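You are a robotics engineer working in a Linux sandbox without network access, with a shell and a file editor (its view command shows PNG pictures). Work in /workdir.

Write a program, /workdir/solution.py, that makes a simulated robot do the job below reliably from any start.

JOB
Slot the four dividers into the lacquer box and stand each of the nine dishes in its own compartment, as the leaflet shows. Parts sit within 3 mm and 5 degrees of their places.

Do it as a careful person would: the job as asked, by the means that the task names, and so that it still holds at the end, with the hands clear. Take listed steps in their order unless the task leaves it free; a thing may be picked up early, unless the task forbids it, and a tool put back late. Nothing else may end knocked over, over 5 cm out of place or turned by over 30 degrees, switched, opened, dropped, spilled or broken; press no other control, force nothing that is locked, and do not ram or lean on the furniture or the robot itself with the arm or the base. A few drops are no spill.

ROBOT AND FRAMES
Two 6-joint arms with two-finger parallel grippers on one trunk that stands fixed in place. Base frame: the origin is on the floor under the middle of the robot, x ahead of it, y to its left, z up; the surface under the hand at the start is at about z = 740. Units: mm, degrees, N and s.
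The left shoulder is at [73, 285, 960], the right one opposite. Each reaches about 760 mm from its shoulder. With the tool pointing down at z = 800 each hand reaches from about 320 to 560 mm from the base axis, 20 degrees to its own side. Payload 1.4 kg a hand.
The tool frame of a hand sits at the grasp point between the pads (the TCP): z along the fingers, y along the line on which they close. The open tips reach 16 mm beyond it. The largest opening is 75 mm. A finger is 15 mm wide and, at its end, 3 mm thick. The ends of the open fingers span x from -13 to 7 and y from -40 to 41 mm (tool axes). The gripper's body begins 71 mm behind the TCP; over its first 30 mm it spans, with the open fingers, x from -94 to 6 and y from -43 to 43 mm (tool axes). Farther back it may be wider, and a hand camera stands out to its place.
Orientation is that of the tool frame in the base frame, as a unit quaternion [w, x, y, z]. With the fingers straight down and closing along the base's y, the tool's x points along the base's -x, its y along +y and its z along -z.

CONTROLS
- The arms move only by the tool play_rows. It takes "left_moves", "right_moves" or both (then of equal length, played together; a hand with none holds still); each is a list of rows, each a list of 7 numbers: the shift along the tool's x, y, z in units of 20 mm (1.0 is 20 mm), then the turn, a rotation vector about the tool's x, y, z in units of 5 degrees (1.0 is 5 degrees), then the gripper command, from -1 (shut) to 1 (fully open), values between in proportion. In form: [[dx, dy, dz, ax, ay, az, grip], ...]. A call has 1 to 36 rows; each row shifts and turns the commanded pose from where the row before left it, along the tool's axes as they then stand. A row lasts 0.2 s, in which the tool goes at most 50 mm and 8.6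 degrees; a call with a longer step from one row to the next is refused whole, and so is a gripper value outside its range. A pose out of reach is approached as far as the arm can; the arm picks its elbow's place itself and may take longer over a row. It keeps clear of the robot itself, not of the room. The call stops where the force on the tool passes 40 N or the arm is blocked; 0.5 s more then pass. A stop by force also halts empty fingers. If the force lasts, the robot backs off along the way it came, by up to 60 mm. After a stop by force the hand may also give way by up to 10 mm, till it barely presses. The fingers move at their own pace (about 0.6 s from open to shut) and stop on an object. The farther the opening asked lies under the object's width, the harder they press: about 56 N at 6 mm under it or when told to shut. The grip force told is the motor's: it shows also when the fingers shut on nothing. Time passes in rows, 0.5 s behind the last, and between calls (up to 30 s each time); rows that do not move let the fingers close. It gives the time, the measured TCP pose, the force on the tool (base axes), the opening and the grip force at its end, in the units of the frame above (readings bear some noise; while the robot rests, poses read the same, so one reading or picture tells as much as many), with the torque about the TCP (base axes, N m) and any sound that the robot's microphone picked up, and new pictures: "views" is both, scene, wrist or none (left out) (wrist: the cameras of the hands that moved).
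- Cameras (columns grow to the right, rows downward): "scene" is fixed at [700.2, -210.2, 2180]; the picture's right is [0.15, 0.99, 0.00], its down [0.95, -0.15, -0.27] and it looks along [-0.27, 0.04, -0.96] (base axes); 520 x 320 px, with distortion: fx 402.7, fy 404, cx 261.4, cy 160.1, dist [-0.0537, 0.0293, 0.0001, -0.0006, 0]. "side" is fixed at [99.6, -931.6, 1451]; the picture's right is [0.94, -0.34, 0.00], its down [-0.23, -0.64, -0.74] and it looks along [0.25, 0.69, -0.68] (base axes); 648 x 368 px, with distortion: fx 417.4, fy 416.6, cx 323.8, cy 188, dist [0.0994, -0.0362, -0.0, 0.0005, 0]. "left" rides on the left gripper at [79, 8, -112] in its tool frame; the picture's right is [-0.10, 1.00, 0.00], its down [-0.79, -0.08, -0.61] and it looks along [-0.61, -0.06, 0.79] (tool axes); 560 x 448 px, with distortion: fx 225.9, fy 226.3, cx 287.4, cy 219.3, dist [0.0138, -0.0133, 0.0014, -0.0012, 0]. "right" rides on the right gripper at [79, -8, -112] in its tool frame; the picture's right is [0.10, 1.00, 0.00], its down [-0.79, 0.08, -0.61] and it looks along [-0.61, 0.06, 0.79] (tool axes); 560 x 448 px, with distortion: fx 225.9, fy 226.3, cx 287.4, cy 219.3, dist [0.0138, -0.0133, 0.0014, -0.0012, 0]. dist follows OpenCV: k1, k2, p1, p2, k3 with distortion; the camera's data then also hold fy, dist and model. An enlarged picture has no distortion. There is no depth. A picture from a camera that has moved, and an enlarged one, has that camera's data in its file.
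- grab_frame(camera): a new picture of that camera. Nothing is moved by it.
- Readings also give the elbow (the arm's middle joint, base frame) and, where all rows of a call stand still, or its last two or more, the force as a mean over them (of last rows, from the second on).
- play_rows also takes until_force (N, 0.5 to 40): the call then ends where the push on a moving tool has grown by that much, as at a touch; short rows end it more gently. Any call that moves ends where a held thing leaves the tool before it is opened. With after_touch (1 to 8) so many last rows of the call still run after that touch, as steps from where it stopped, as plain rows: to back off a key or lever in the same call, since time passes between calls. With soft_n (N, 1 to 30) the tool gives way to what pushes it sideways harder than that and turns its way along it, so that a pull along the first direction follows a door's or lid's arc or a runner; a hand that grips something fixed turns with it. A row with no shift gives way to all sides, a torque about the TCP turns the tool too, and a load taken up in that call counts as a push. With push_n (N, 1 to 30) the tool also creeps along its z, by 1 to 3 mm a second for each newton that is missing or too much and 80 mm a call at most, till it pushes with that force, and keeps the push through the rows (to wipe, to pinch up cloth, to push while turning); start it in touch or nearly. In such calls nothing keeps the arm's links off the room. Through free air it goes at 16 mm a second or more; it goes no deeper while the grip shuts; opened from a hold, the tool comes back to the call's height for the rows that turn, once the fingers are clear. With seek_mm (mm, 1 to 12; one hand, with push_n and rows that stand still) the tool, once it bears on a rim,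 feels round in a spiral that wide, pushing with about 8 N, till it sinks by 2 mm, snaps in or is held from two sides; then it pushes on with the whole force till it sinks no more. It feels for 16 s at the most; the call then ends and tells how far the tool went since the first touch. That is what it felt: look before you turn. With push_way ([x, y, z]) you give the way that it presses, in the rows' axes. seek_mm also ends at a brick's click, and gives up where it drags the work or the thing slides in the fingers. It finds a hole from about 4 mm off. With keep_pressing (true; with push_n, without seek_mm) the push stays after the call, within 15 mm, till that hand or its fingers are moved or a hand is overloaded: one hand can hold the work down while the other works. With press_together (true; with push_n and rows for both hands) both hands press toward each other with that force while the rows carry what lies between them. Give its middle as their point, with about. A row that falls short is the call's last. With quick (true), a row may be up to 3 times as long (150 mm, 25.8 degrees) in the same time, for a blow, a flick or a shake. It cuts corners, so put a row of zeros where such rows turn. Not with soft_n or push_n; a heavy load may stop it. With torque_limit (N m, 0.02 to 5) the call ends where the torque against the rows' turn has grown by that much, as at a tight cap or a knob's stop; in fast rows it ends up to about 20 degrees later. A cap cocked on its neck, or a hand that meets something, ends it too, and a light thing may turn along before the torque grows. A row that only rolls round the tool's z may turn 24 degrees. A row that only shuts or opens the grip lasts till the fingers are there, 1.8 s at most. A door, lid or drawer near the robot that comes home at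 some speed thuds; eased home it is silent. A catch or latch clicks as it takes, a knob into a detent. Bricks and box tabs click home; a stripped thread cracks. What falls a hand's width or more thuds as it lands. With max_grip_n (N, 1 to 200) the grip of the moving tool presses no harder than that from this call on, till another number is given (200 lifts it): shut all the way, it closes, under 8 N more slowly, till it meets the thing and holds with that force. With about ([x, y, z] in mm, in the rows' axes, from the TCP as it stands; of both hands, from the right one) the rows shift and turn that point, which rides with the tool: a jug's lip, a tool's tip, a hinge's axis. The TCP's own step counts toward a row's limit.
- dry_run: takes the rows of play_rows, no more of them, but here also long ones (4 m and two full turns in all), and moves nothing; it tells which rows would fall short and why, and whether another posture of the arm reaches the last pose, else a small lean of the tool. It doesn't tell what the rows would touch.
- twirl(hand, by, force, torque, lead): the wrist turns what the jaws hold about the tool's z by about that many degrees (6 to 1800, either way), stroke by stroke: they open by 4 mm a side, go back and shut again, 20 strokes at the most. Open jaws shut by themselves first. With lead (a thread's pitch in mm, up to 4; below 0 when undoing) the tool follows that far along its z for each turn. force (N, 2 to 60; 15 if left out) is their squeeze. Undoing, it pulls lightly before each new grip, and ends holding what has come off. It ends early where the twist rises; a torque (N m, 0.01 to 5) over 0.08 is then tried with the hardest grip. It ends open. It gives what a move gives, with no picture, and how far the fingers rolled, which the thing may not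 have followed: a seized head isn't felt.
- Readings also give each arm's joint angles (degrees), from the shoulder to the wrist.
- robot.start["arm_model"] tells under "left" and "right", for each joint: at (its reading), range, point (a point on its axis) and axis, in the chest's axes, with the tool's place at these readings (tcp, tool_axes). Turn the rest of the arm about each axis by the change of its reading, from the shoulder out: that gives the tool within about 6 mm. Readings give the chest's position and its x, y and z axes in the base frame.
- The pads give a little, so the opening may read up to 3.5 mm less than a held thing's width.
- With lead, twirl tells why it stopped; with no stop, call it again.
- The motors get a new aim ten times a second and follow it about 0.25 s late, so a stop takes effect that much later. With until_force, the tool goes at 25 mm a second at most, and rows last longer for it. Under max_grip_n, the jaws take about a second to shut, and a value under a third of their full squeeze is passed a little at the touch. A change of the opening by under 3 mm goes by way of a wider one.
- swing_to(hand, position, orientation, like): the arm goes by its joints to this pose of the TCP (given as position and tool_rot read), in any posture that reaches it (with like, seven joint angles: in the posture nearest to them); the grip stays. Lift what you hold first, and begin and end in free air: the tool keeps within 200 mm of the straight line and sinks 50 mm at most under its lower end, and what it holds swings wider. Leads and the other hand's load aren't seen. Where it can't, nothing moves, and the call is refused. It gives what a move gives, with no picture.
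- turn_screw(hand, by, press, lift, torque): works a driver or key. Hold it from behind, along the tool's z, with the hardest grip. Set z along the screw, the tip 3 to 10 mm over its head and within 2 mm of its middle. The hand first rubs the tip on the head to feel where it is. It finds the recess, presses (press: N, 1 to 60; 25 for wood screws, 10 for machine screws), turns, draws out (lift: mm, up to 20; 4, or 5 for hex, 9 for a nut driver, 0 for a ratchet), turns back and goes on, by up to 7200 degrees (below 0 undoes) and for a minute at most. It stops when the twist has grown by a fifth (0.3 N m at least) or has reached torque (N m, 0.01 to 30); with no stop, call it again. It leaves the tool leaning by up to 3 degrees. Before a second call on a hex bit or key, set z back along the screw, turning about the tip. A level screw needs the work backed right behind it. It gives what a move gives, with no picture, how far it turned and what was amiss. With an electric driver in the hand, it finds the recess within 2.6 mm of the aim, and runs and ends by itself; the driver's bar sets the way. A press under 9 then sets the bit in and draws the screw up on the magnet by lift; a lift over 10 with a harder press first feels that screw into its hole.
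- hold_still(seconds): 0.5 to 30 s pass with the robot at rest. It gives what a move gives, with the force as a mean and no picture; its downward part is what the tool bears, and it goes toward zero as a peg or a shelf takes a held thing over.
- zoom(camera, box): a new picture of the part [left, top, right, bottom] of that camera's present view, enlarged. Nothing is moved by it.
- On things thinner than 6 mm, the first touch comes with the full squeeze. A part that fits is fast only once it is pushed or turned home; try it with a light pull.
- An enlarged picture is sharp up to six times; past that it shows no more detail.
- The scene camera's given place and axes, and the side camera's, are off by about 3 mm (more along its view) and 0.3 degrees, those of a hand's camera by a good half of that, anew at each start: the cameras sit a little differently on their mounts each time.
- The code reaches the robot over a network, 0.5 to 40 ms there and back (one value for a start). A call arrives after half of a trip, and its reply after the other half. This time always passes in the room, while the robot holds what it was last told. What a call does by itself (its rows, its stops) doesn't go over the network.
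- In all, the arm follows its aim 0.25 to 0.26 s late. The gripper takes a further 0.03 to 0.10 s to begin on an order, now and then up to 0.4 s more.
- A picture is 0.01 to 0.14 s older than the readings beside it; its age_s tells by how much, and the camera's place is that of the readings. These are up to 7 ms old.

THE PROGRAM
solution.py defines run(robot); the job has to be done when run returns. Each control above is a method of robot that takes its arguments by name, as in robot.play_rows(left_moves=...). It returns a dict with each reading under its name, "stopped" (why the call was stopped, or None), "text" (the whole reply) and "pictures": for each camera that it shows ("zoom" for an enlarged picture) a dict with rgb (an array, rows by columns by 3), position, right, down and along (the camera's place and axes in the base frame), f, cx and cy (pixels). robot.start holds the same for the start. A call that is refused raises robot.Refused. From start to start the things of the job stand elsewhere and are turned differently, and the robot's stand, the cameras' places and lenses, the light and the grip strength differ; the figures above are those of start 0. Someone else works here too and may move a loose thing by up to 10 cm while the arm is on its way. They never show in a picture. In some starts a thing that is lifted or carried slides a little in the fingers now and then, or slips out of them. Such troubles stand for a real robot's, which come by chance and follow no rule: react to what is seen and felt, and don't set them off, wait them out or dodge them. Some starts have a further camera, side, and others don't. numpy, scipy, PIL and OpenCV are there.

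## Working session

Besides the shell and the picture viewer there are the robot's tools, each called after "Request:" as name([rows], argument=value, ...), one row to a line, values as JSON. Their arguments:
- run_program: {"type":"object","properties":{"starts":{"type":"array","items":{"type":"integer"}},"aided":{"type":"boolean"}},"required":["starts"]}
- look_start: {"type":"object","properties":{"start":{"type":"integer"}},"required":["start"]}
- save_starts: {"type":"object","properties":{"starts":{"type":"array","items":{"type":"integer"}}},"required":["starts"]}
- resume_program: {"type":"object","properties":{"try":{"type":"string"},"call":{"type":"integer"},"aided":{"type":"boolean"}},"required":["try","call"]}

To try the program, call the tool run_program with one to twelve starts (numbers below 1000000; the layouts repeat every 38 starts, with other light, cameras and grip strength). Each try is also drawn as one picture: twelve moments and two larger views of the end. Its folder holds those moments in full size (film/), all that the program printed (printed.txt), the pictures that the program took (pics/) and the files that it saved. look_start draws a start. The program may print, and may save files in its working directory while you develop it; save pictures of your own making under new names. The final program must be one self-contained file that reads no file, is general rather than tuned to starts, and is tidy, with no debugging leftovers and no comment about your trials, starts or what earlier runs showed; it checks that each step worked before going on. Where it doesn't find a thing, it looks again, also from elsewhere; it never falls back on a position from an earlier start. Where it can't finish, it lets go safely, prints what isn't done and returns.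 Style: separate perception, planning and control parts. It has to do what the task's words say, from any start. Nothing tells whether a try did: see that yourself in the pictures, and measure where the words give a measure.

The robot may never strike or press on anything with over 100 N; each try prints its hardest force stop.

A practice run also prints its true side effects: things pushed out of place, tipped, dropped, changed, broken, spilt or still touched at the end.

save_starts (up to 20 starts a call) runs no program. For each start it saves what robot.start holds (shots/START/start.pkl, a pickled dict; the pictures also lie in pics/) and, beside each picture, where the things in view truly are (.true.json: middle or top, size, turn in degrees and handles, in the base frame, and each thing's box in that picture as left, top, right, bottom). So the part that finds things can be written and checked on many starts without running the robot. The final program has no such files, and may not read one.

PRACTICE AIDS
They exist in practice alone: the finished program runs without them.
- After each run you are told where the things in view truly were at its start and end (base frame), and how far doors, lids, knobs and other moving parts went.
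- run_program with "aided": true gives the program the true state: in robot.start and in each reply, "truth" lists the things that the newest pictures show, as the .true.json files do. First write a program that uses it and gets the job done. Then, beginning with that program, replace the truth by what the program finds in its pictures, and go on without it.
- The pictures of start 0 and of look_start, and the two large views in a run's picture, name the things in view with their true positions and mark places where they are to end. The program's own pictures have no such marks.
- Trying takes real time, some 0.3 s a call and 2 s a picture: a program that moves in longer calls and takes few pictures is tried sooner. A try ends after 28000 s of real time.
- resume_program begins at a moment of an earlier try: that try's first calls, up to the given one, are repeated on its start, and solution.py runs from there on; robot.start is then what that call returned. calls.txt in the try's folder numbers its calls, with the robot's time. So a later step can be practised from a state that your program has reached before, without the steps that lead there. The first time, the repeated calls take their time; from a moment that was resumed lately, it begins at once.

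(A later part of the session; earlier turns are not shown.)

Request:
run_program(starts=[200,201,203,204,205,206,207,208,209,210,211,212])

```text
start 200: the program ran to its end; ended at 754 s after 420 calls; force stops 0; side effects: none; picture: runs/060_start200/film.png
truly, at the start (base frame, mm): lacquer box middle [457.0, -40.0, 755.0], turned -93.0 degrees; plain divider middle [518.0, 261.0, 755.0], turned -1.0 degrees; black divider middle [518.0, 311.0, 755.0], turned -1.0 degrees; plain divider middle [516.0, 161.0, 755.0], turned -1.0 degrees; black divider middle [517.0, 211.0, 755.0], turned -1.0 degrees; black bean dish middle [522.0, -500.0, 760.0], turned -112.0 degrees; egg roll dish middle [634.0, -138.0, 760.0], turned -161.0 degrees; kelp roll dish middle [754.0, -332.0, 760.0], turned 54.0 degrees; fish cake dish middle [689.0, -459.0, 762.0], turned -127.0 degrees; prawn dish middle [436.0, -541.0, 760.0], turned 147.0 degrees; chestnut dish middle [608.0, -321.0, 764.0], turned 95.0 degrees; lotus root dish middle [381.0, -294.0, 764.0], turned 25.0 degrees; salmon roe dish middle [464.0, -233.0, 764.0], turned -111.0 degrees; carrot dish middle [478.0, -324.0, 764.0], turned 77.0 degrees; serving tray middle [508.0, -320.0, 746.0], turned -90.0 degrees; divider tray middle [517.0, 236.0, 746.0], turned -91.0 degrees
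truly, at the end (base frame, mm): lacquer box middle [457.0, -40.0, 755.0], turned -93.0 degrees; plain divider middle [497.0, -42.0, 758.0], turned -93.0 degrees; black divider middle [459.0, 0.0, 758.0], turned -3.0 degrees; plain divider middle [418.0, -38.0, 758.0], turned -93.0 degrees; black divider middle [455.0, -79.0, 758.0], turned -3.0 degrees; black bean dish middle [541.0, 36.0, 767.0], turned -42.0 degrees; egg roll dish middle [538.0, -44.0, 767.0], turned -142.0 degrees; kelp roll dish middle [532.0, -123.0, 767.0], turned 73.0 degrees; fish cake dish middle [461.0, 40.0, 767.0], turned -77.0 degrees; prawn dish middle [458.0, -42.0, 767.0], turned -132.0 degrees; chestnut dish middle [453.0, -119.0, 767.0], turned 135.0 degrees; lotus root dish middle [382.0, 42.0, 767.0], turned 64.0 degrees; salmon roe dish middle [379.0, -36.0, 767.0], turned -72.0 degrees; carrot dish middle [375.0, -116.0, 767.0], turned 127.0 degrees
All dividers and dishes are in their places.

start 201: the program ran to its end; ended at 954 s after 531 calls; force stops 0; side effects: none; picture: runs/060_start201/film.png
truly, at the start (base frame, mm): lacquer box middle [376.0, -29.0, 755.0], turned -90.0 degrees; plain divider middle [415.0, 260.0, 755.0], turned 0.0 degrees; black divider middle [415.0, 310.0, 755.0], turned 0.0 degrees; plain divider middle [415.0, 160.0, 755.0], turned 0.0 degrees; black divider middle [415.0, 210.0, 755.0], turned 0.0 degrees; black bean dish middle [544.0, -415.0, 764.0], turned 134.0 degrees; egg roll dish middle [479.0, -238.0, 764.0], turned -11.0 degrees; kelp roll dish middle [508.0, -532.0, 760.0], turned 2.0 degrees; fish cake dish middle [622.0, -304.0, 760.0], turned -152.0 degrees; prawn dish middle [427.0, -414.0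, 764.0], turned 139.0 degrees; chestnut dish middle [315.0, -228.0, 764.0], turned -134.0 degrees; lotus root dish middle [304.0, -422.0, 764.0], turned -102.0 degrees; salmon roe dish middle [550.0, -13.0, 760.0], turned -155.0 degrees; carrot dish middle [415.0, -325.0, 764.0], turned -154.0 degrees; serving tray middle [415.0, -325.0, 746.0], turned -90.0 degrees; divider tray middle [415.0, 235.0, 746.0], turned -90.0 degrees
truly, at the end (base frame, mm): lacquer box middle [376.0, -29.0, 755.0], turned -90.0 degrees; plain divider middle [415.0, -29.0, 758.0], turned -90.0 degrees; black divider middle [375.0, 10.0, 758.0], turned 0.0 degrees; plain divider middle [336.0, -29.0, 758.0], turned -90.0 degrees; black divider middle [376.0, -69.0, 758.0], turned 0.0 degrees; black bean dish middle [456.0, 49.0, 767.0], turned -166.0 degrees; egg roll dish middle [456.0, -29.0, 767.0], turned 28.0 degrees; kelp roll dish middle [455.0, -107.0, 767.0], turned -58.0 degrees; fish cake dish middle [377.0, 49.0, 767.0], turned -152.0 degrees; prawn dish middle [376.0, -29.0, 767.0], turned -151.0 degrees; chestnut dish middle [376.0, -108.0, 767.0], turned -95.0 degrees; lotus root dish middle [297.0, 49.0, 767.0], turned -22.0 degrees; salmon roe dish middle [297.0, -29.0, 767.0], turned -136.0 degrees; carrot dish middle [298.0, -109.0, 767.0], turned -94.0 degrees; divider tray middle [415.0, 235.0, 746.0], turned -90.0 degrees; serving tray middle [415.0, -325.0, 746.0], turned -90.0 degrees
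Setback: the right arm was stopped: stopped in row 11 (right hand): the held thing left the tool; the commanded pose is now the measured one
Setback: the hand's camera does not show the kelp roll dish where it was
All dividers and dishes are in their places.

start 203: the program ran to its end; ended at 782 s after 434 calls; force stops 0; side effects: none; picture: runs/060_start203/film.png
truly, at the start (base frame, mm): lacquer box middle [363.0, -40.0, 755.0], turned -90.0 degrees; plain divider middle [420.0, 269.0, 755.0], turned -1.0 degrees; black divider middle [421.0, 319.0, 755.0], turned -1.0 degrees; plain divider middle [419.0, 169.0, 755.0], turned -1.0 degrees; black divider middle [420.0, 219.0, 755.0], turned -1.0 degrees; black bean dish middle [415.0, -407.0, 764.0], turned -90.0 degrees; egg roll dish middle [544.0, -148.0, 760.0], turned -71.0 degrees; kelp roll dish middle [291.0, -342.0, 764.0], turned 15.0 degrees; fish cake dish middle [515.0, -255.0, 764.0], turned -156.0 degrees; prawn dish middle [285.0, -238.0, 764.0], turned -32.0 degrees; chestnut dish middle [497.0, -517.0, 760.0], turned 3.0 degrees; lotus root dish middle [326.0, -422.0, 764.0], turned 67.0 degrees; salmon roe dish middle [408.0, -328.0, 764.0], turned 127.0 degrees; carrot dish middle [540.0, -405.0, 764.0], turned -168.0 degrees; divider tray middle [420.0, 244.0, 746.0], turned -91.0 degrees; serving tray middle [415.0, -325.0, 746.0], turned -90.0 degrees
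truly, at the end (base frame, mm): lacquer box middle [363.0, -40.0, 755.0], turned -90.0 degrees; plain divider middle [403.0, -40.0, 758.0], turned -90.0 degrees; black divider middle [363.0, -79.0, 758.0], turned 0.0 degrees; plain divider middle [324.0, -40.0, 758.0], turned -90.0 degrees; black divider middle [363.0, -1.0, 758.0], turned 0.0 degrees; black bean dish middle [442.0, 39.0, 767.0], turned 0.0 degrees; egg roll dish middle [442.0, -40.0, 767.0], turned -55.0 degrees; kelp roll dish middle [442.0, -119.0, 767.0], turned 95.0 degrees; fish cake dish middle [363.0, 39.0, 767.0], turned -105.0 degrees; prawn dish middle [363.0, -40.0, 767.0], turned -21.0 degrees; chestnut dish middle [364.0, -120.0, 767.0], turned 81.0 degrees; lotus root dish middle [284.0, 39.0, 767.0], turned 148.0 degrees; salmon roe dish middle [284.0, -40.0, 767.0], turned 177.0 degrees; carrot dish middle [284.0, -119.0, 767.0], turned -105.0 degrees; divider tray middle [420.0, 244.0, 746.0], turned -91.0 degrees
All dividers and dishes are in their places.

start 204: the program ran to its end; ended at 765 s after 423 calls; force stops 0; side effects: none; picture: runs/060_start204/film.png
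truly, at the start (base frame, mm): lacquer box middle [423.0, 49.0, 755.0], turned -91.0 degrees; plain divider middle [465.0, 360.0, 755.0], turned 0.0 degrees; black divider middle [465.0, 410.0, 755.0], turned 0.0 degrees; plain divider middle [465.0, 260.0, 755.0], turned 0.0 degrees; black divider middle [465.0, 310.0, 755.0], turned 0.0 degrees; black bean dish middle [422.0, -404.0, 760.0], turned -100.0 degrees; egg roll dish middle [596.0, 31.0, 760.0], turned -4.0 degrees; kelp roll dish middle [627.0, -408.0, 760.0], turned -147.0 degrees; fish cake dish middle [509.0, -317.0, 764.0], turned -165.0 degrees; prawn dish middle [565.0, -230.0, 764.0], turned 104.0 degrees; chestnut dish middle [280.0, -192.0, 762.0], turned -38.0 degrees; lotus root dish middle [260.0, -294.0, 760.0], turned 178.0 degrees; salmon roe dish middle [465.0, -143.0, 764.0], turned 169.0 degrees; carrot dish middle [424.0, -238.0, 764.0], turned -58.0 degrees; divider tray middle [465.0, 335.0, 746.0], turned -90.0 degrees; serving tray middle [465.0, -225.0, 746.0], turned -90.0 degrees
truly, at the end (base frame, mm): lacquer box middle [423.0, 50.0, 755.0], turned -91.0 degrees; plain divider middle [462.0, 49.0, 758.0], turned -91.0 degrees; black divider middle [423.0, 89.0, 758.0], turned -1.0 degrees; plain divider middle [383.0, 50.0, 758.0], turned -91.0 degrees; black divider middle [422.0, 10.0, 758.0], turned 0.0 degrees; black bean dish middle [504.0, 128.0, 767.0], turned -61.0 degrees; egg roll dish middle [504.0, 48.0, 767.0], turned -14.0 degrees; kelp roll dish middle [502.0, -31.0, 767.0], turned -98.0 degrees; fish cake dish middle [424.0, 129.0, 767.0], turned -115.0 degrees; prawn dish middle [423.0, 48.0, 767.0], turned 134.0 degrees; chestnut dish middle [423.0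, -31.0, 767.0], turned -36.0 degrees; lotus root dish middle [344.0, 130.0, 767.0], turned -52.0 degrees; salmon roe dish middle [344.0, 51.0, 767.0], turned -171.0 degrees; carrot dish middle [343.0, -30.0, 767.0], turned -28.0 degrees; divider tray middle [465.0, 335.0, 746.0], turned -90.0 degrees
Setback: the hand's camera does not show the black bean dish where it was
All dividers and dishes are in their places.

start 205: the program ran to its end; ended at 697 s after 379 calls; force stops 0; side effects: none; picture: runs/060_start205/film.png
truly, at the start (base frame, mm): lacquer box middle [346.0, -47.0, 755.0], turned 87.0 degrees; plain divider middle [358.0, 270.0, 755.0], turned -5.0 degrees; black divider middle [362.0, 320.0, 755.0], turned -5.0 degrees; plain divider middle [350.0, 171.0, 755.0], turned -5.0 degrees; black divider middle [354.0, 220.0, 755.0], turned -5.0 degrees; black bean dish middle [365.0, -407.0, 764.0], turned -90.0 degrees; egg roll dish middle [545.0, -468.0, 760.0], turned 86.0 degrees; kelp roll dish middle [372.0, -322.0, 764.0], turned -101.0 degrees; fish cake dish middle [368.0, -498.0, 760.0], turned -156.0 degrees; prawn dish middle [269.0, -229.0, 764.0], turned 110.0 degrees; chestnut dish middle [177.0, -268.0, 760.0], turned 84.0 degrees; lotus root dish middle [228.0, -489.0, 760.0], turned -57.0 degrees; salmon roe dish middle [497.0, -268.0, 765.0], turned 59.0 degrees; carrot dish middle [467.0, -349.0, 764.0], turned -111.0 degrees; serving tray middle [365.0, -325.0, 746.0], turned -90.0 degrees; divider tray middle [356.0, 245.0, 746.0], turned -95.0 degrees
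truly, at the end (base frame, mm): lacquer box middle [346.0, -47.0, 755.0], turned 87.0 degrees; plain divider middle [386.0, -49.0, 758.0], turned -93.0 degrees; black divider middle [344.0, -86.0, 758.0], turned -3.0 degrees; plain divider middle [307.0, -45.0, 758.0], turned -93.0 degrees; black divider middle [348.0, -7.0, 758.0], turned -3.0 degrees; black bean dish middle [431.0, 27.0, 767.0], turned -19.0 degrees; egg roll dish middle [427.0, -51.0, 767.0], turned 145.0 degrees; kelp roll dish middle [422.0, -131.0, 767.0], turned -51.0 degrees; fish cake dish middle [351.0, 32.0, 767.0], turned -78.0 degrees; prawn dish middle [347.0, -47.0, 767.0], turned 99.0 degrees; chestnut dish middle [343.0, -126.0, 767.0], turned 154.0 degrees; lotus root dish middle [272.0, 36.0, 767.0], turned 73.0 degrees; salmon roe dish middle [268.0, -43.0, 767.0], turned 79.0 degrees; carrot dish middle [263.0, -122.0, 767.0], turned -41.0 degrees; divider tray middle [356.0, 245.0, 746.0], turned -95.0 degrees
All dividers and dishes are in their places.

start 206: the program ran to its end; ended at 843 s after 463 calls; force stops 0; side effects: none; picture: runs/060_start206/film.png
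truly, at the start (base frame, mm): lacquer box middle [371.0, -46.0, 755.0], turned -92.0 degrees; plain divider middle [396.0, 265.0, 755.0], turned 7.0 degrees; black divider middle [391.0, 314.0, 755.0], turned 7.0 degrees; plain divider middle [408.0, 165.0, 755.0], turned 7.0 degrees; black divider middle [402.0, 215.0, 755.0], turned 7.0 degrees; black bean dish middle [587.0, -501.0, 760.0], turned 106.0 degrees; egg roll dish middle [515.0, -243.0, 764.0], turned -53.0 degrees; kelp roll dish middle [314.0, -354.0, 764.0], turned -74.0 degrees; fish cake dish middle [388.0, -526.0, 760.0], turned -65.0 degrees; prawn dish middle [230.0, -308.0, 762.0], turned 4.0 degrees; chestnut dish middle [339.0, -236.0, 764.0], turned 106.0 degrees; lotus root dish middle [404.0, -416.0, 764.0], turned 166.0 degrees; salmon roe dish middle [489.0, -406.0, 764.0], turned -6.0 degrees; carrot dish middle [434.0, -268.0, 764.0], turned 95.0 degrees; serving tray middle [415.0, -325.0, 746.0], turned -90.0 degrees; divider tray middle [399.0, 240.0, 746.0], turned -83.0 degrees
truly, at the end (base frame, mm): lacquer box middle [371.0, -45.0, 755.0], turned -92.0 degrees; plain divider middle [410.0, -47.0, 758.0], turned -92.0 degrees; black divider middle [369.0, -85.0, 758.0], turned -2.0 degrees; plain divider middle [331.0, -44.0, 758.0], turned -92.0 degrees; black divider middle [372.0, -6.0, 758.0], turned -2.0 degrees; black bean dish middle [453.0, 32.0, 767.0], turned 76.0 degrees; egg roll dish middle [450.0, -49.0, 767.0], turned -24.0 degrees; kelp roll dish middle [447.0, -127.0, 767.0], turned -34.0 degrees; fish cake dish middle [375.0, 33.0, 767.0], turned 6.0 degrees; prawn dish middle [369.0, -46.0, 767.0], turned -63.0 degrees; chestnut dish middle [368.0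, -124.0, 767.0], turned 126.0 degrees; lotus root dish middle [296.0, 36.0, 767.0], turned -143.0 degrees; salmon roe dish middle [292.0, -43.0, 767.0], turned 43.0 degrees; carrot dish middle [289.0, -122.0, 767.0], turned 80.0 degrees; divider tray middle [399.0, 240.0, 746.0], turned -83.0 degrees
Setback: the right arm was stopped: stopped in row 9 (right hand): the held thing left the tool; the commanded pose is now the measured one
All dividers and dishes are in their places.

start 207: the program ran to its end; ended at 713 s after 405 calls; force stops 0; side effects: none; picture: runs/060_start207/film.png
truly, at the start (base frame, mm): lacquer box middle [461.0, 48.0, 755.0], turned -87.0 degrees; plain divider middle [511.0, 368.0, 755.0], turned -8.0 degrees; black divider middle [518.0, 418.0, 755.0], turned -8.0 degrees; plain divider middle [498.0, 269.0, 755.0], turned -8.0 degrees; black divider middle [505.0, 319.0, 755.0], turned -8.0 degrees; black bean dish middle [491.0, -275.0, 764.0], turned 148.0 degrees; egg roll dish middle [649.0, 1.0, 760.0], turned 107.0 degrees; kelp roll dish middle [609.0, -405.0, 760.0], turned -163.0 degrees; fish cake dish middle [700.0, -252.0, 762.0], turned -42.0 degrees; prawn dish middle [330.0, -302.0, 762.0], turned 96.0 degrees; chestnut dish middle [598.0, -300.0, 764.0], turned 28.0 degrees; lotus root dish middle [403.0, -193.0, 764.0], turned 116.0 degrees; salmon roe dish middle [615.0, -193.0, 764.0], turned 93.0 degrees; carrot dish middle [474.0, -139.0, 764.0], turned 64.0 degrees; serving tray middle [515.0, -225.0, 746.0], turned -90.0 degrees; divider tray middle [508.0, 343.0, 746.0], turned -98.0 degrees
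truly, at the end (base frame, mm): lacquer box middle [461.0, 48.0, 755.0], turned -87.0 degrees; plain divider middle [421.0, 46.0, 758.0], turned -87.0 degrees; black divider middle [459.0, 87.0, 758.0], turned 3.0 degrees; plain divider middle [500.0, 50.0, 758.0], turned -87.0 degrees; black divider middle [463.0, 8.0, 758.0], turned 3.0 degrees; black bean dish middle [536.0, 132.0, 767.0], turned -151.0 degrees; egg roll dish middle [541.0, 52.0, 767.0], turned 117.0 degrees; kelp roll dish middle [544.0, -28.0, 767.0], turned -103.0 degrees; fish cake dish middle [455.0, 126.0, 767.0], turned 4.0 degrees; prawn dish middle [461.0, 47.0, 767.0], turned -132.0 degrees; chestnut dish middle [466.0, -32.0, 767.0], turned 77.0 degrees; lotus root dish middle [377.0, 123.0, 767.0], turned 156.0 degrees; salmon roe dish middle [381.0, 44.0, 767.0], turned 132.0 degrees; carrot dish middle [386.0, -36.0, 767.0], turned 104.0 degrees; divider tray middle [508.0, 344.0, 746.0], turned -98.0 degrees
Setback: the hand's camera does not show the fish cake dish where it was
All dividers and dishes are in their places.

start 208: the program ran to its end; ended at 851 s after 464 calls; force stops 0; side effects: none; picture: runs/060_start208/film.png
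truly, at the start (base frame, mm): lacquer box middle [360.0, -39.0, 755.0], turned -88.0 degrees; plain divider middle [415.0, 260.0, 755.0], turned 0.0 degrees; black divider middle [415.0, 310.0, 755.0], turned 0.0 degrees; plain divider middle [415.0, 160.0, 755.0], turned 0.0 degrees; black divider middle [415.0, 210.0, 755.0], turned 0.0 degrees; black bean dish middle [440.0, -520.0, 760.0], turned -49.0 degrees; egg roll dish middle [723.0, -335.0, 760.0], turned 7.0 degrees; kelp roll dish middle [315.0, -325.0, 764.0], turned -16.0 degrees; fish cake dish middle [443.0, -412.0, 764.0], turned 121.0 degrees; prawn dish middle [230.0, -246.0, 762.0], turned -7.0 degrees; chestnut dish middle [515.0, -325.0, 764.0], turned 95.0 degrees; lotus root dish middle [325.0, -517.0, 760.0], turned 2.0 degrees; salmon roe dish middle [326.0, -231.0, 764.0], turned -37.0 degrees; carrot dish middle [423.0, -285.0, 764.0], turned -174.0 degrees; serving tray middle [415.0, -325.0, 746.0], turned -90.0 degrees; divider tray middle [415.0, 235.0, 746.0], turned -90.0 degrees
truly, at the end (base frame, mm): lacquer box middle [360.0, -39.0, 755.0], turned -88.0 degrees; plain divider middle [399.0, -38.0, 758.0], turned -88.0 degrees; black divider middle [358.0, 0.0, 758.0], turned 2.0 degrees; plain divider middle [320.0, -40.0, 758.0], turned -88.0 degrees; black divider middle [360.0, -79.0, 758.0], turned 2.0 degrees; black bean dish middle [437.0, 42.0, 767.0], turned 30.0 degrees; egg roll dish middle [438.0, -38.0, 767.0], turned -136.0 degrees; kelp roll dish middle [441.0, -116.0, 767.0], turned 44.0 degrees; fish cake dish middle [357.0, 39.0, 767.0], turned -171.0 degrees; prawn dish middle [360.0, -39.0, 767.0], turned 24.0 degrees; chestnut dish middle [362.0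, -118.0, 767.0], turned 154.0 degrees; lotus root dish middle [278.0, 37.0, 767.0], turned 92.0 degrees; salmon roe dish middle [281.0, -41.0, 767.0], turned 4.0 degrees; carrot dish middle [283.0, -121.0, 767.0], turned -124.0 degrees; divider tray middle [415.0, 235.0, 746.0], turned -90.0 degrees
All dividers and dishes are in their places.

start 209: the program ran to its end; ended at 676 s after 370 calls; force stops 0; side effects: none; picture: runs/060_start209/film.png
truly, at the start (base frame, mm): lacquer box middle [399.0, -31.0, 755.0], turned -90.0 degrees; plain divider middle [465.0, 260.0, 755.0], turned 0.0 degrees; black divider middle [465.0, 310.0, 755.0], turned 0.0 degrees; plain divider middle [465.0, 160.0, 755.0], turned 0.0 degrees; black divider middle [465.0, 210.0, 755.0], turned 0.0 degrees; black bean dish middle [465.0, -407.0, 764.0], turned -90.0 degrees; egg roll dish middle [589.0, -323.0, 764.0], turned 94.0 degrees; kelp roll dish middle [343.0, -357.0, 764.0], turned 44.0 degrees; fish cake dish middle [565.0, -407.0, 764.0], turned 21.0 degrees; prawn dish middle [325.0, -526.0, 760.0], turned -26.0 degrees; chestnut dish middle [380.0, -275.0, 764.0], turned 0.0 degrees; lotus root dish middle [537.0, -562.0, 760.0], turned 19.0 degrees; salmon roe dish middle [508.0, -231.0, 764.0], turned 155.0 degrees; carrot dish middle [587.0, -16.0, 760.0], turned -74.0 degrees; divider tray middle [465.0, 235.0, 746.0], turned -90.0 degrees; serving tray middle [465.0, -325.0, 746.0], turned -90.0 degrees
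truly, at the end (base frame, mm): lacquer box middle [399.0, -31.0, 755.0], turned -90.0 degrees; plain divider middle [438.0, -31.0, 758.0], turned -90.0 degrees; black divider middle [399.0, -71.0, 758.0], turned 0.0 degrees; plain divider middle [359.0, -31.0, 758.0], turned -90.0 degrees; black divider middle [398.0, 8.0, 758.0], turned 0.0 degrees; black bean dish middle [477.0, 48.0, 767.0], turned -31.0 degrees; egg roll dish middle [479.0, -31.0, 767.0], turned 144.0 degrees; kelp roll dish middle [478.0, -110.0, 767.0], turned 34.0 degrees; fish cake dish middle [399.0, 48.0, 767.0], turned 94.0 degrees; prawn dish middle [400.0, -32.0, 767.0], turned 75.0 degrees; chestnut dish middle [400.0, -111.0, 767.0], turned -21.0 degrees; lotus root dish middle [320.0, 48.0, 767.0], turned 96.0 degrees; salmon roe dish middle [319.0, -31.0, 767.0], turned -156.0 degrees; carrot dish middle [321.0, -111.0, 767.0], turned -95.0 degrees; divider tray middle [465.0, 235.0, 746.0], turned -90.0 degrees
All dividers and dishes are in their places.

start 210: the program ran to its end; ended at 779 s after 438 calls; force stops 0; side effects: none; picture: runs/060_start210/film.png
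truly, at the start (base frame, mm): lacquer box middle [361.0, -103.0, 755.0], turned -90.0 degrees; plain divider middle [406.0, 219.0, 755.0], turned -4.0 degrees; black divider middle [409.0, 269.0, 755.0], turned -4.0 degrees; plain divider middle [399.0, 119.0, 755.0], turned -4.0 degrees; black divider middle [402.0, 169.0, 755.0], turned -4.0 degrees; black bean dish middle [403.0, -603.0, 760.0], turned 156.0 degrees; egg roll dish middle [537.0, -89.0, 760.0], turned -14.0 degrees; kelp roll dish middle [286.0, -404.0, 764.0], turned -85.0 degrees; fish cake dish middle [496.0, -400.0, 764.0], turned -157.0 degrees; prawn dish middle [490.0, -288.0, 764.0], turned -110.0 degrees; chestnut dish middle [685.0, -374.0, 760.0], turned -132.0 degrees; lotus root dish middle [533.0, -564.0, 760.0], turned -115.0 degrees; salmon roe dish middle [338.0, -302.0, 764.0], turned 94.0 degrees; carrot dish middle [415.0, -375.0, 764.0], turned -154.0 degrees; serving tray middle [415.0, -375.0, 746.0], turned -90.0 degrees; divider tray middle [404.0, 194.0, 746.0], turned -94.0 degrees
truly, at the end (base frame, mm): lacquer box middle [361.0, -103.0, 755.0], turned -90.0 degrees; plain divider middle [321.0, -103.0, 758.0], turned -90.0 degrees; black divider middle [361.0, -64.0, 758.0], turned 0.0 degrees; plain divider middle [400.0, -103.0, 758.0], turned -90.0 degrees; black divider middle [361.0, -143.0, 758.0], turned 0.0 degrees; black bean dish middle [440.0, -24.0, 767.0], turned -134.0 degrees; egg roll dish middle [439.0, -104.0, 767.0], turned 6.0 degrees; kelp roll dish middle [440.0, -182.0, 767.0], turned 5.0 degrees; fish cake dish middle [361.0, -25.0, 767.0], turned -97.0 degrees; prawn dish middle [361.0, -103.0, 767.0], turned -71.0 degrees; chestnut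 dish middle [362.0, -184.0, 767.0], turned -83.0 degrees; lotus root dish middle [281.0, -25.0, 767.0], turned -35.0 degrees; salmon roe dish middle [281.0, -105.0, 767.0], turned 134.0 degrees; carrot dish middle [282.0, -183.0, 767.0], turned -94.0 degrees; divider tray middle [404.0, 194.0, 746.0], turned -94.0 degrees; serving tray middle [415.0, -375.0, 746.0], turned -90.0 degrees
All dividers and dishes are in their places.

start 211: the program ran to its end; ended at 677 s after 363 calls; force stops 0; side effects: none; picture: runs/060_start211/film.png
truly, at the start (base frame, mm): lacquer box middle [302.0, -49.0, 755.0], turned -89.0 degrees; plain divider middle [365.0, 260.0, 755.0], turned 0.0 degrees; black divider middle [365.0, 310.0, 755.0], turned 0.0 degrees; plain divider middle [365.0, 160.0, 755.0], turned 0.0 degrees; black divider middle [365.0, 210.0, 755.0], turned 0.0 degrees; black bean dish middle [276.0, -408.0, 764.0], turned 11.0 degrees; egg roll dish middle [380.0, -241.0, 764.0], turned 44.0 degrees; kelp roll dish middle [307.0, -537.0, 760.0], turned -100.0 degrees; fish cake dish middle [489.0, -423.0, 764.0], turned 47.0 degrees; prawn dish middle [235.0, -313.0, 764.0], turned -161.0 degrees; chestnut dish middle [477.0, -97.0, 760.0], turned 108.0 degrees; lotus root dish middle [507.0, -539.0, 760.0], turned 14.0 degrees; salmon roe dish middle [491.0, -13.0, 760.0], turned -147.0 degrees; carrot dish middle [383.0, -381.0, 764.0], turned -29.0 degrees; serving tray middle [365.0, -325.0, 746.0], turned -90.0 degrees; divider tray middle [365.0, 235.0, 746.0], turned -90.0 degrees
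truly, at the end (base frame, mm): lacquer box middle [302.0, -48.0, 755.0], turned -89.0 degrees; plain divider middle [341.0, -47.0, 758.0], turned -89.0 degrees; black divider middle [303.0, -88.0, 758.0], turned 1.0 degrees; plain divider middle [263.0, -49.0, 758.0], turned -89.0 degrees; black divider middle [301.0, -9.0, 758.0], turned 1.0 degrees; black bean dish middle [379.0, 33.0, 767.0], turned 121.0 degrees; egg roll dish middle [382.0, -46.0, 767.0], turned 108.0 degrees; kelp roll dish middle [383.0, -125.0, 767.0], turned 1.0 degrees; fish cake dish middle [300.0, 30.0, 767.0], turned 116.0 degrees; prawn dish middle [303.0, -49.0, 767.0], turned -131.0 degrees; chestnut dish middle [304.0, -128.0, 767.0], turned 158.0 degrees; lotus root dish middle [223.0, 30.0, 767.0], turned 172.0 degrees; salmon roe dish middle [222.0, -49.0, 767.0], turned 46.0 degrees; carrot dish middle [225.0, -129.0, 767.0], turned -49.0 degrees; divider tray middle [365.0, 235.0, 746.0], turned -90.0 degrees; serving tray middle [365.0, -325.0, 746.0], turned -90.0 degrees
All dividers and dishes are in their places.

start 212: the program ran to its end; ended at 740 s after 397 calls; force stops 0; side effects: none; picture: runs/060_start212/film.png
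truly, at the start (base frame, mm): lacquer box middle [532.0, 0.0, 755.0], turned -90.0 degrees; plain divider middle [565.0, 310.0, 755.0], turned 0.0 degrees; black divider middle [565.0, 360.0, 755.0], turned 0.0 degrees; plain divider middle [565.0, 210.0, 755.0], turned 0.0 degrees; black divider middle [565.0, 260.0, 755.0], turned 0.0 degrees; black bean dish middle [604.0, -471.0, 760.0], turned 4.0 degrees; egg roll dish middle [665.0, -193.0, 764.0], turned -53.0 degrees; kelp roll dish middle [465.0, -275.0, 764.0], turned -16.0 degrees; fish cake dish middle [692.0, -477.0, 760.0], turned 93.0 degrees; prawn dish middle [456.0, -178.0, 764.0], turned -156.0 degrees; chestnut dish middle [483.0, -351.0, 764.0], turned 87.0 degrees; lotus root dish middle [380.0, -297.0, 762.0], turned 175.0 degrees; salmon roe dish middle [477.0, -444.0, 760.0], turned -12.0 degrees; carrot dish middle [579.0, -284.0, 764.0], turned -100.0 degrees; divider tray middle [565.0, 285.0, 746.0], turned -90.0 degrees
truly, at the end (base frame, mm): lacquer box middle [532.0, 1.0, 755.0], turned -90.0 degrees; plain divider middle [571.0, 0.0, 758.0], turned -90.0 degrees; black divider middle [531.0, 40.0, 758.0], turned 0.0 degrees; plain divider middle [492.0, 1.0, 758.0], turned -90.0 degrees; black divider middle [531.0, -39.0, 758.0], turned 0.0 degrees; black bean dish middle [610.0, 80.0, 767.0], turned 34.0 degrees; egg roll dish middle [611.0, 1.0, 767.0], turned -22.0 degrees; kelp roll dish middle [612.0, -78.0, 767.0], turned 14.0 degrees; fish cake dish middle [532.0, 80.0, 767.0], turned 143.0 degrees; prawn dish middle [532.0, 1.0, 767.0], turned -136.0 degrees; chestnut dish middle [531.0, -80.0, 767.0], turned 137.0 degrees; lotus root dish middle [453.0, 80.0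, 767.0], turned -147.0 degrees; salmon roe dish middle [453.0, 0.0, 767.0], turned 38.0 degrees; carrot dish middle [452.0, -79.0, 767.0], turned -58.0 degrees
All dividers and dishes are in their places.
```

```bash
cd /workdir; ls runs/060_start201; ls runs/060_start201/film; cat runs/060_start201/printed.txt | cut -c1-300; cat dev/ov.sh; grep -rl "truly, at the end" runs/060_start201 | head
```

```text
calls.txt
film
film.png
pics
printed.txt
solution.py
00_0s.png
01_50s.png
02_110s.png
03_140s.png
04_201s.png
05_280s.png
06_392s.png
07_528s.png
08_645s.png
09_758s.png
10_890s.png
11_954s.png
Setback: the right arm was stopped: stopped in row 11 (right hand): the held thing left the tool; the commanded pose is now the measured one
Setback: the hand's camera does not show the kelp roll dish where it was
All dividers and dishes are in their places.
cd /workdir/dev; python3 ov.py $1 | sed 's/PLAI[0-9]* + PLAI[0-9]* + BLAC[0-9]* + BLAC[0-9]* +/++++/; s/All dividers and dishes are in their places/OK/' | sed -E 's/[A-Z]{3,4} ?[0-9]+ =([01]\.[0-9]) /. /g' | cut -c1-${2:-520}
```

View /workdir/runs/060_start201/film.png

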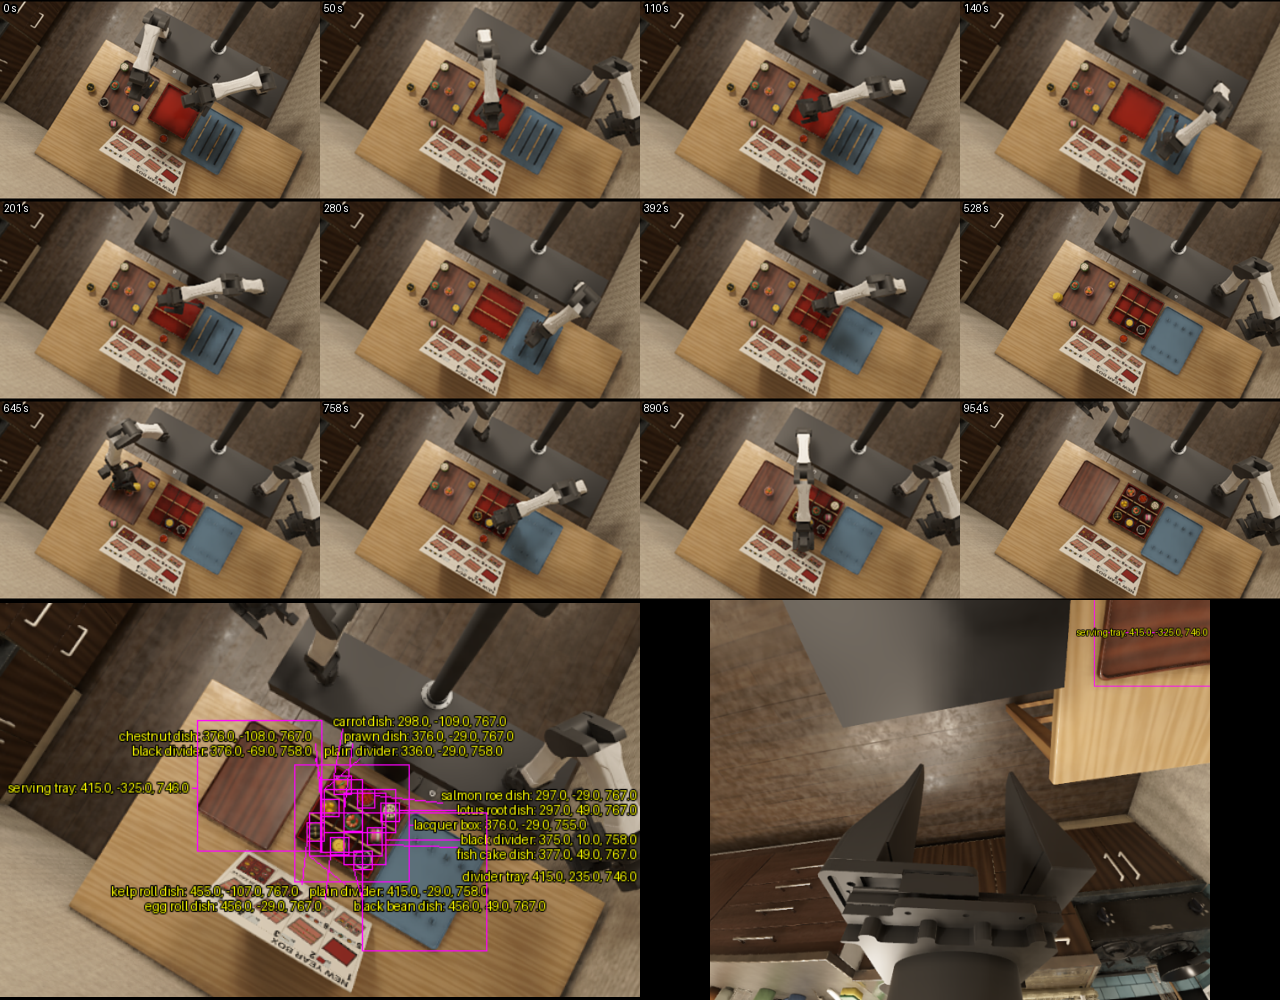

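```bash
cd /workdir; cat > dev/measure.py <<'E'
import sys, numpy as np
# line: start bx by yaw | 4 bars x y | 9 dishes x y
for line in sys.stdin:
    v = list(map(float, line.split()))
    if not v: continue
    s, b, yaw = int(v[0]), np.array(v[1:3]), np.radians((v[3] + 45) % 90 - 45)
    R = np.array([[np.cos(yaw), -np.sin(yaw)], [np.sin(yaw), np.cos(yaw)]])
    p = (np.array(v[4:]).reshape(-1, 2) - b) @ R
    bars = [np.linalg.norm(np.abs(q) - w) for q, w in zip(p[:4], [(39.5, 0), (0, 39.5)] * 2)]
    cells = np.array([(x, y) for x in (79, 0, -79) for y in (79, 0, -79)])
    d = np.linalg.norm(p[4:] - cells, axis=1)
    print(s, 'bars max %.1f' % max(bars), 'dishes max %.1f' % d.max(), np.round(d, 1))
E
python3 dev/measure.py <<'E'
200 457 -40 -93 497 -42 459 0 418 -38 455 -79 541 36 538 -44 532 -123 461 40 458 -42 453 -119 382 42 379 -36 375 -116
201 376 -29 -90 415 -29 375 10 336 -29 376 -69 456 49 456 -29 455 -107 377 49 376 -29 376 -108 297 49 297 -29 298 -109
203 363 -40 -90 403 -40 363 -79 324 -40 363 -1 442 39 442 -40 442 -119 363 39 363 -40 364 -120 284 39 284 -40 284 -119
204 423 50 -91 462 49 423 89 383 50 422 10 504 128 504 48 502 -31 424 129 423 48 423 -31 344 130 344 51 343 -30
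205 346 -47 87 386 -49 344 -86 307 -45 348 -7 431 27 427 -51 422 -131 351 32 347 -47 343 -126 272 36 268 -43 263 -122
206 371 -45 -92 410 -47 369 -85 331 -44 372 -6 453 32 450 -49 447 -127 375 33 369 -46 368 -124 296 36 292 -43 289 -122
207 461 48 -87 421 46 459 87 500 50 463 8 536 132 541 52 544 -28 455 126 461 47 466 -32 377 123 381 44 386 -36
208 360 -39 -88 399 -38 358 0 320 -40 360 -79 437 42 438 -38 441 -116 357 39 360 -39 362 -118 278 37 281 -41 283 -121
209 399 -31 -90 438 -31 399 -71 359 -31 398 8 477 48 479 -31 478 -110 399 48 400 -32 400 -111 320 48 319 -31 321 -111
210 361 -103 -90 321 -103 361 -64 400 -103 361 -143 440 -24 439 -104 440 -182 361 -25 361 -103 362 -184 281 -25 281 -105 282 -183
211 302 -48 -89 341 -47 303 -88 263 -49 301 -9 379 33 382 -46 383 -125 300 30 303 -49 304 -128 223 30 222 -49 225 -129
212 532 1 -90 571 0 531 40 492 1 531 -39 610 80 611 1 612 -78 532 80 532 1 531 -80 453 80 453 0 452 -79
E
grep -n "left the tool" runs/060_start20[16]/calls.txt | cut -c1-300; head -5 runs/060_start201/calls.txt | cut -c1-200; ls runs/060_start201/pics | wc -l
```

```text
200 bars max 0.6 dishes max 2.2 [1.6 2.1 0.2 1.1 2.2 0.2 1.1 0.9 1.6]
201 bars max 1.1 dishes max 1.4 [1.4 1.  1.  1.4 0.  0.  1.  0.  1.4]
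203 bars max 0.5 dishes max 1.4 [0.  0.  0.  0.  0.  1.4 0.  0.  0. ]
204 bars max 0.9 dishes max 2.4 [0.7 2.1 1.5 0.4 2.  2.4 1.4 0.4 2.4]
205 bars max 0.6 dishes max 2.1 [2.1 2.1 1.6 0.9 1.  1.1 0.8 0.9 0.2]
206 bars max 0.8 dishes max 2.2 [0.9 1.2 0.4 1.6 2.2 0.2 1.4 0.8 0.9]
207 bars max 0.6 dishes max 2.1 [1.  1.1 1.2 2.1 1.  1.4 1.  1.1 1. ]
208 bars max 1.5 dishes max 2.0 [1.1 2.  1.1 1.  0.  0.8 0.4 0.8 0.9]
209 bars max 1.1 dishes max 1.4 [1.  1.  0.  0.  1.4 1.4 0.  1.  1.4]
210 bars max 0.5 dishes max 2.2 [0.  1.4 0.  1.  0.  2.2 1.4 2.2 1. ]
211 bars max 0.6 dishes max 1.4 [0.9 1.2 0.9 1.2 1.4 1.2 1.4 1.1 0.9]
212 bars max 1.1 dishes max 2.2 [1.  0.  1.  0.  0.  2.2 0.  1.  1.4]
1 1.3 s swing_to
2 9.1 s play_rows
3 11.6 s play_rows
4 12.3 s swing_to
5 20.1 s play_rows
438
```

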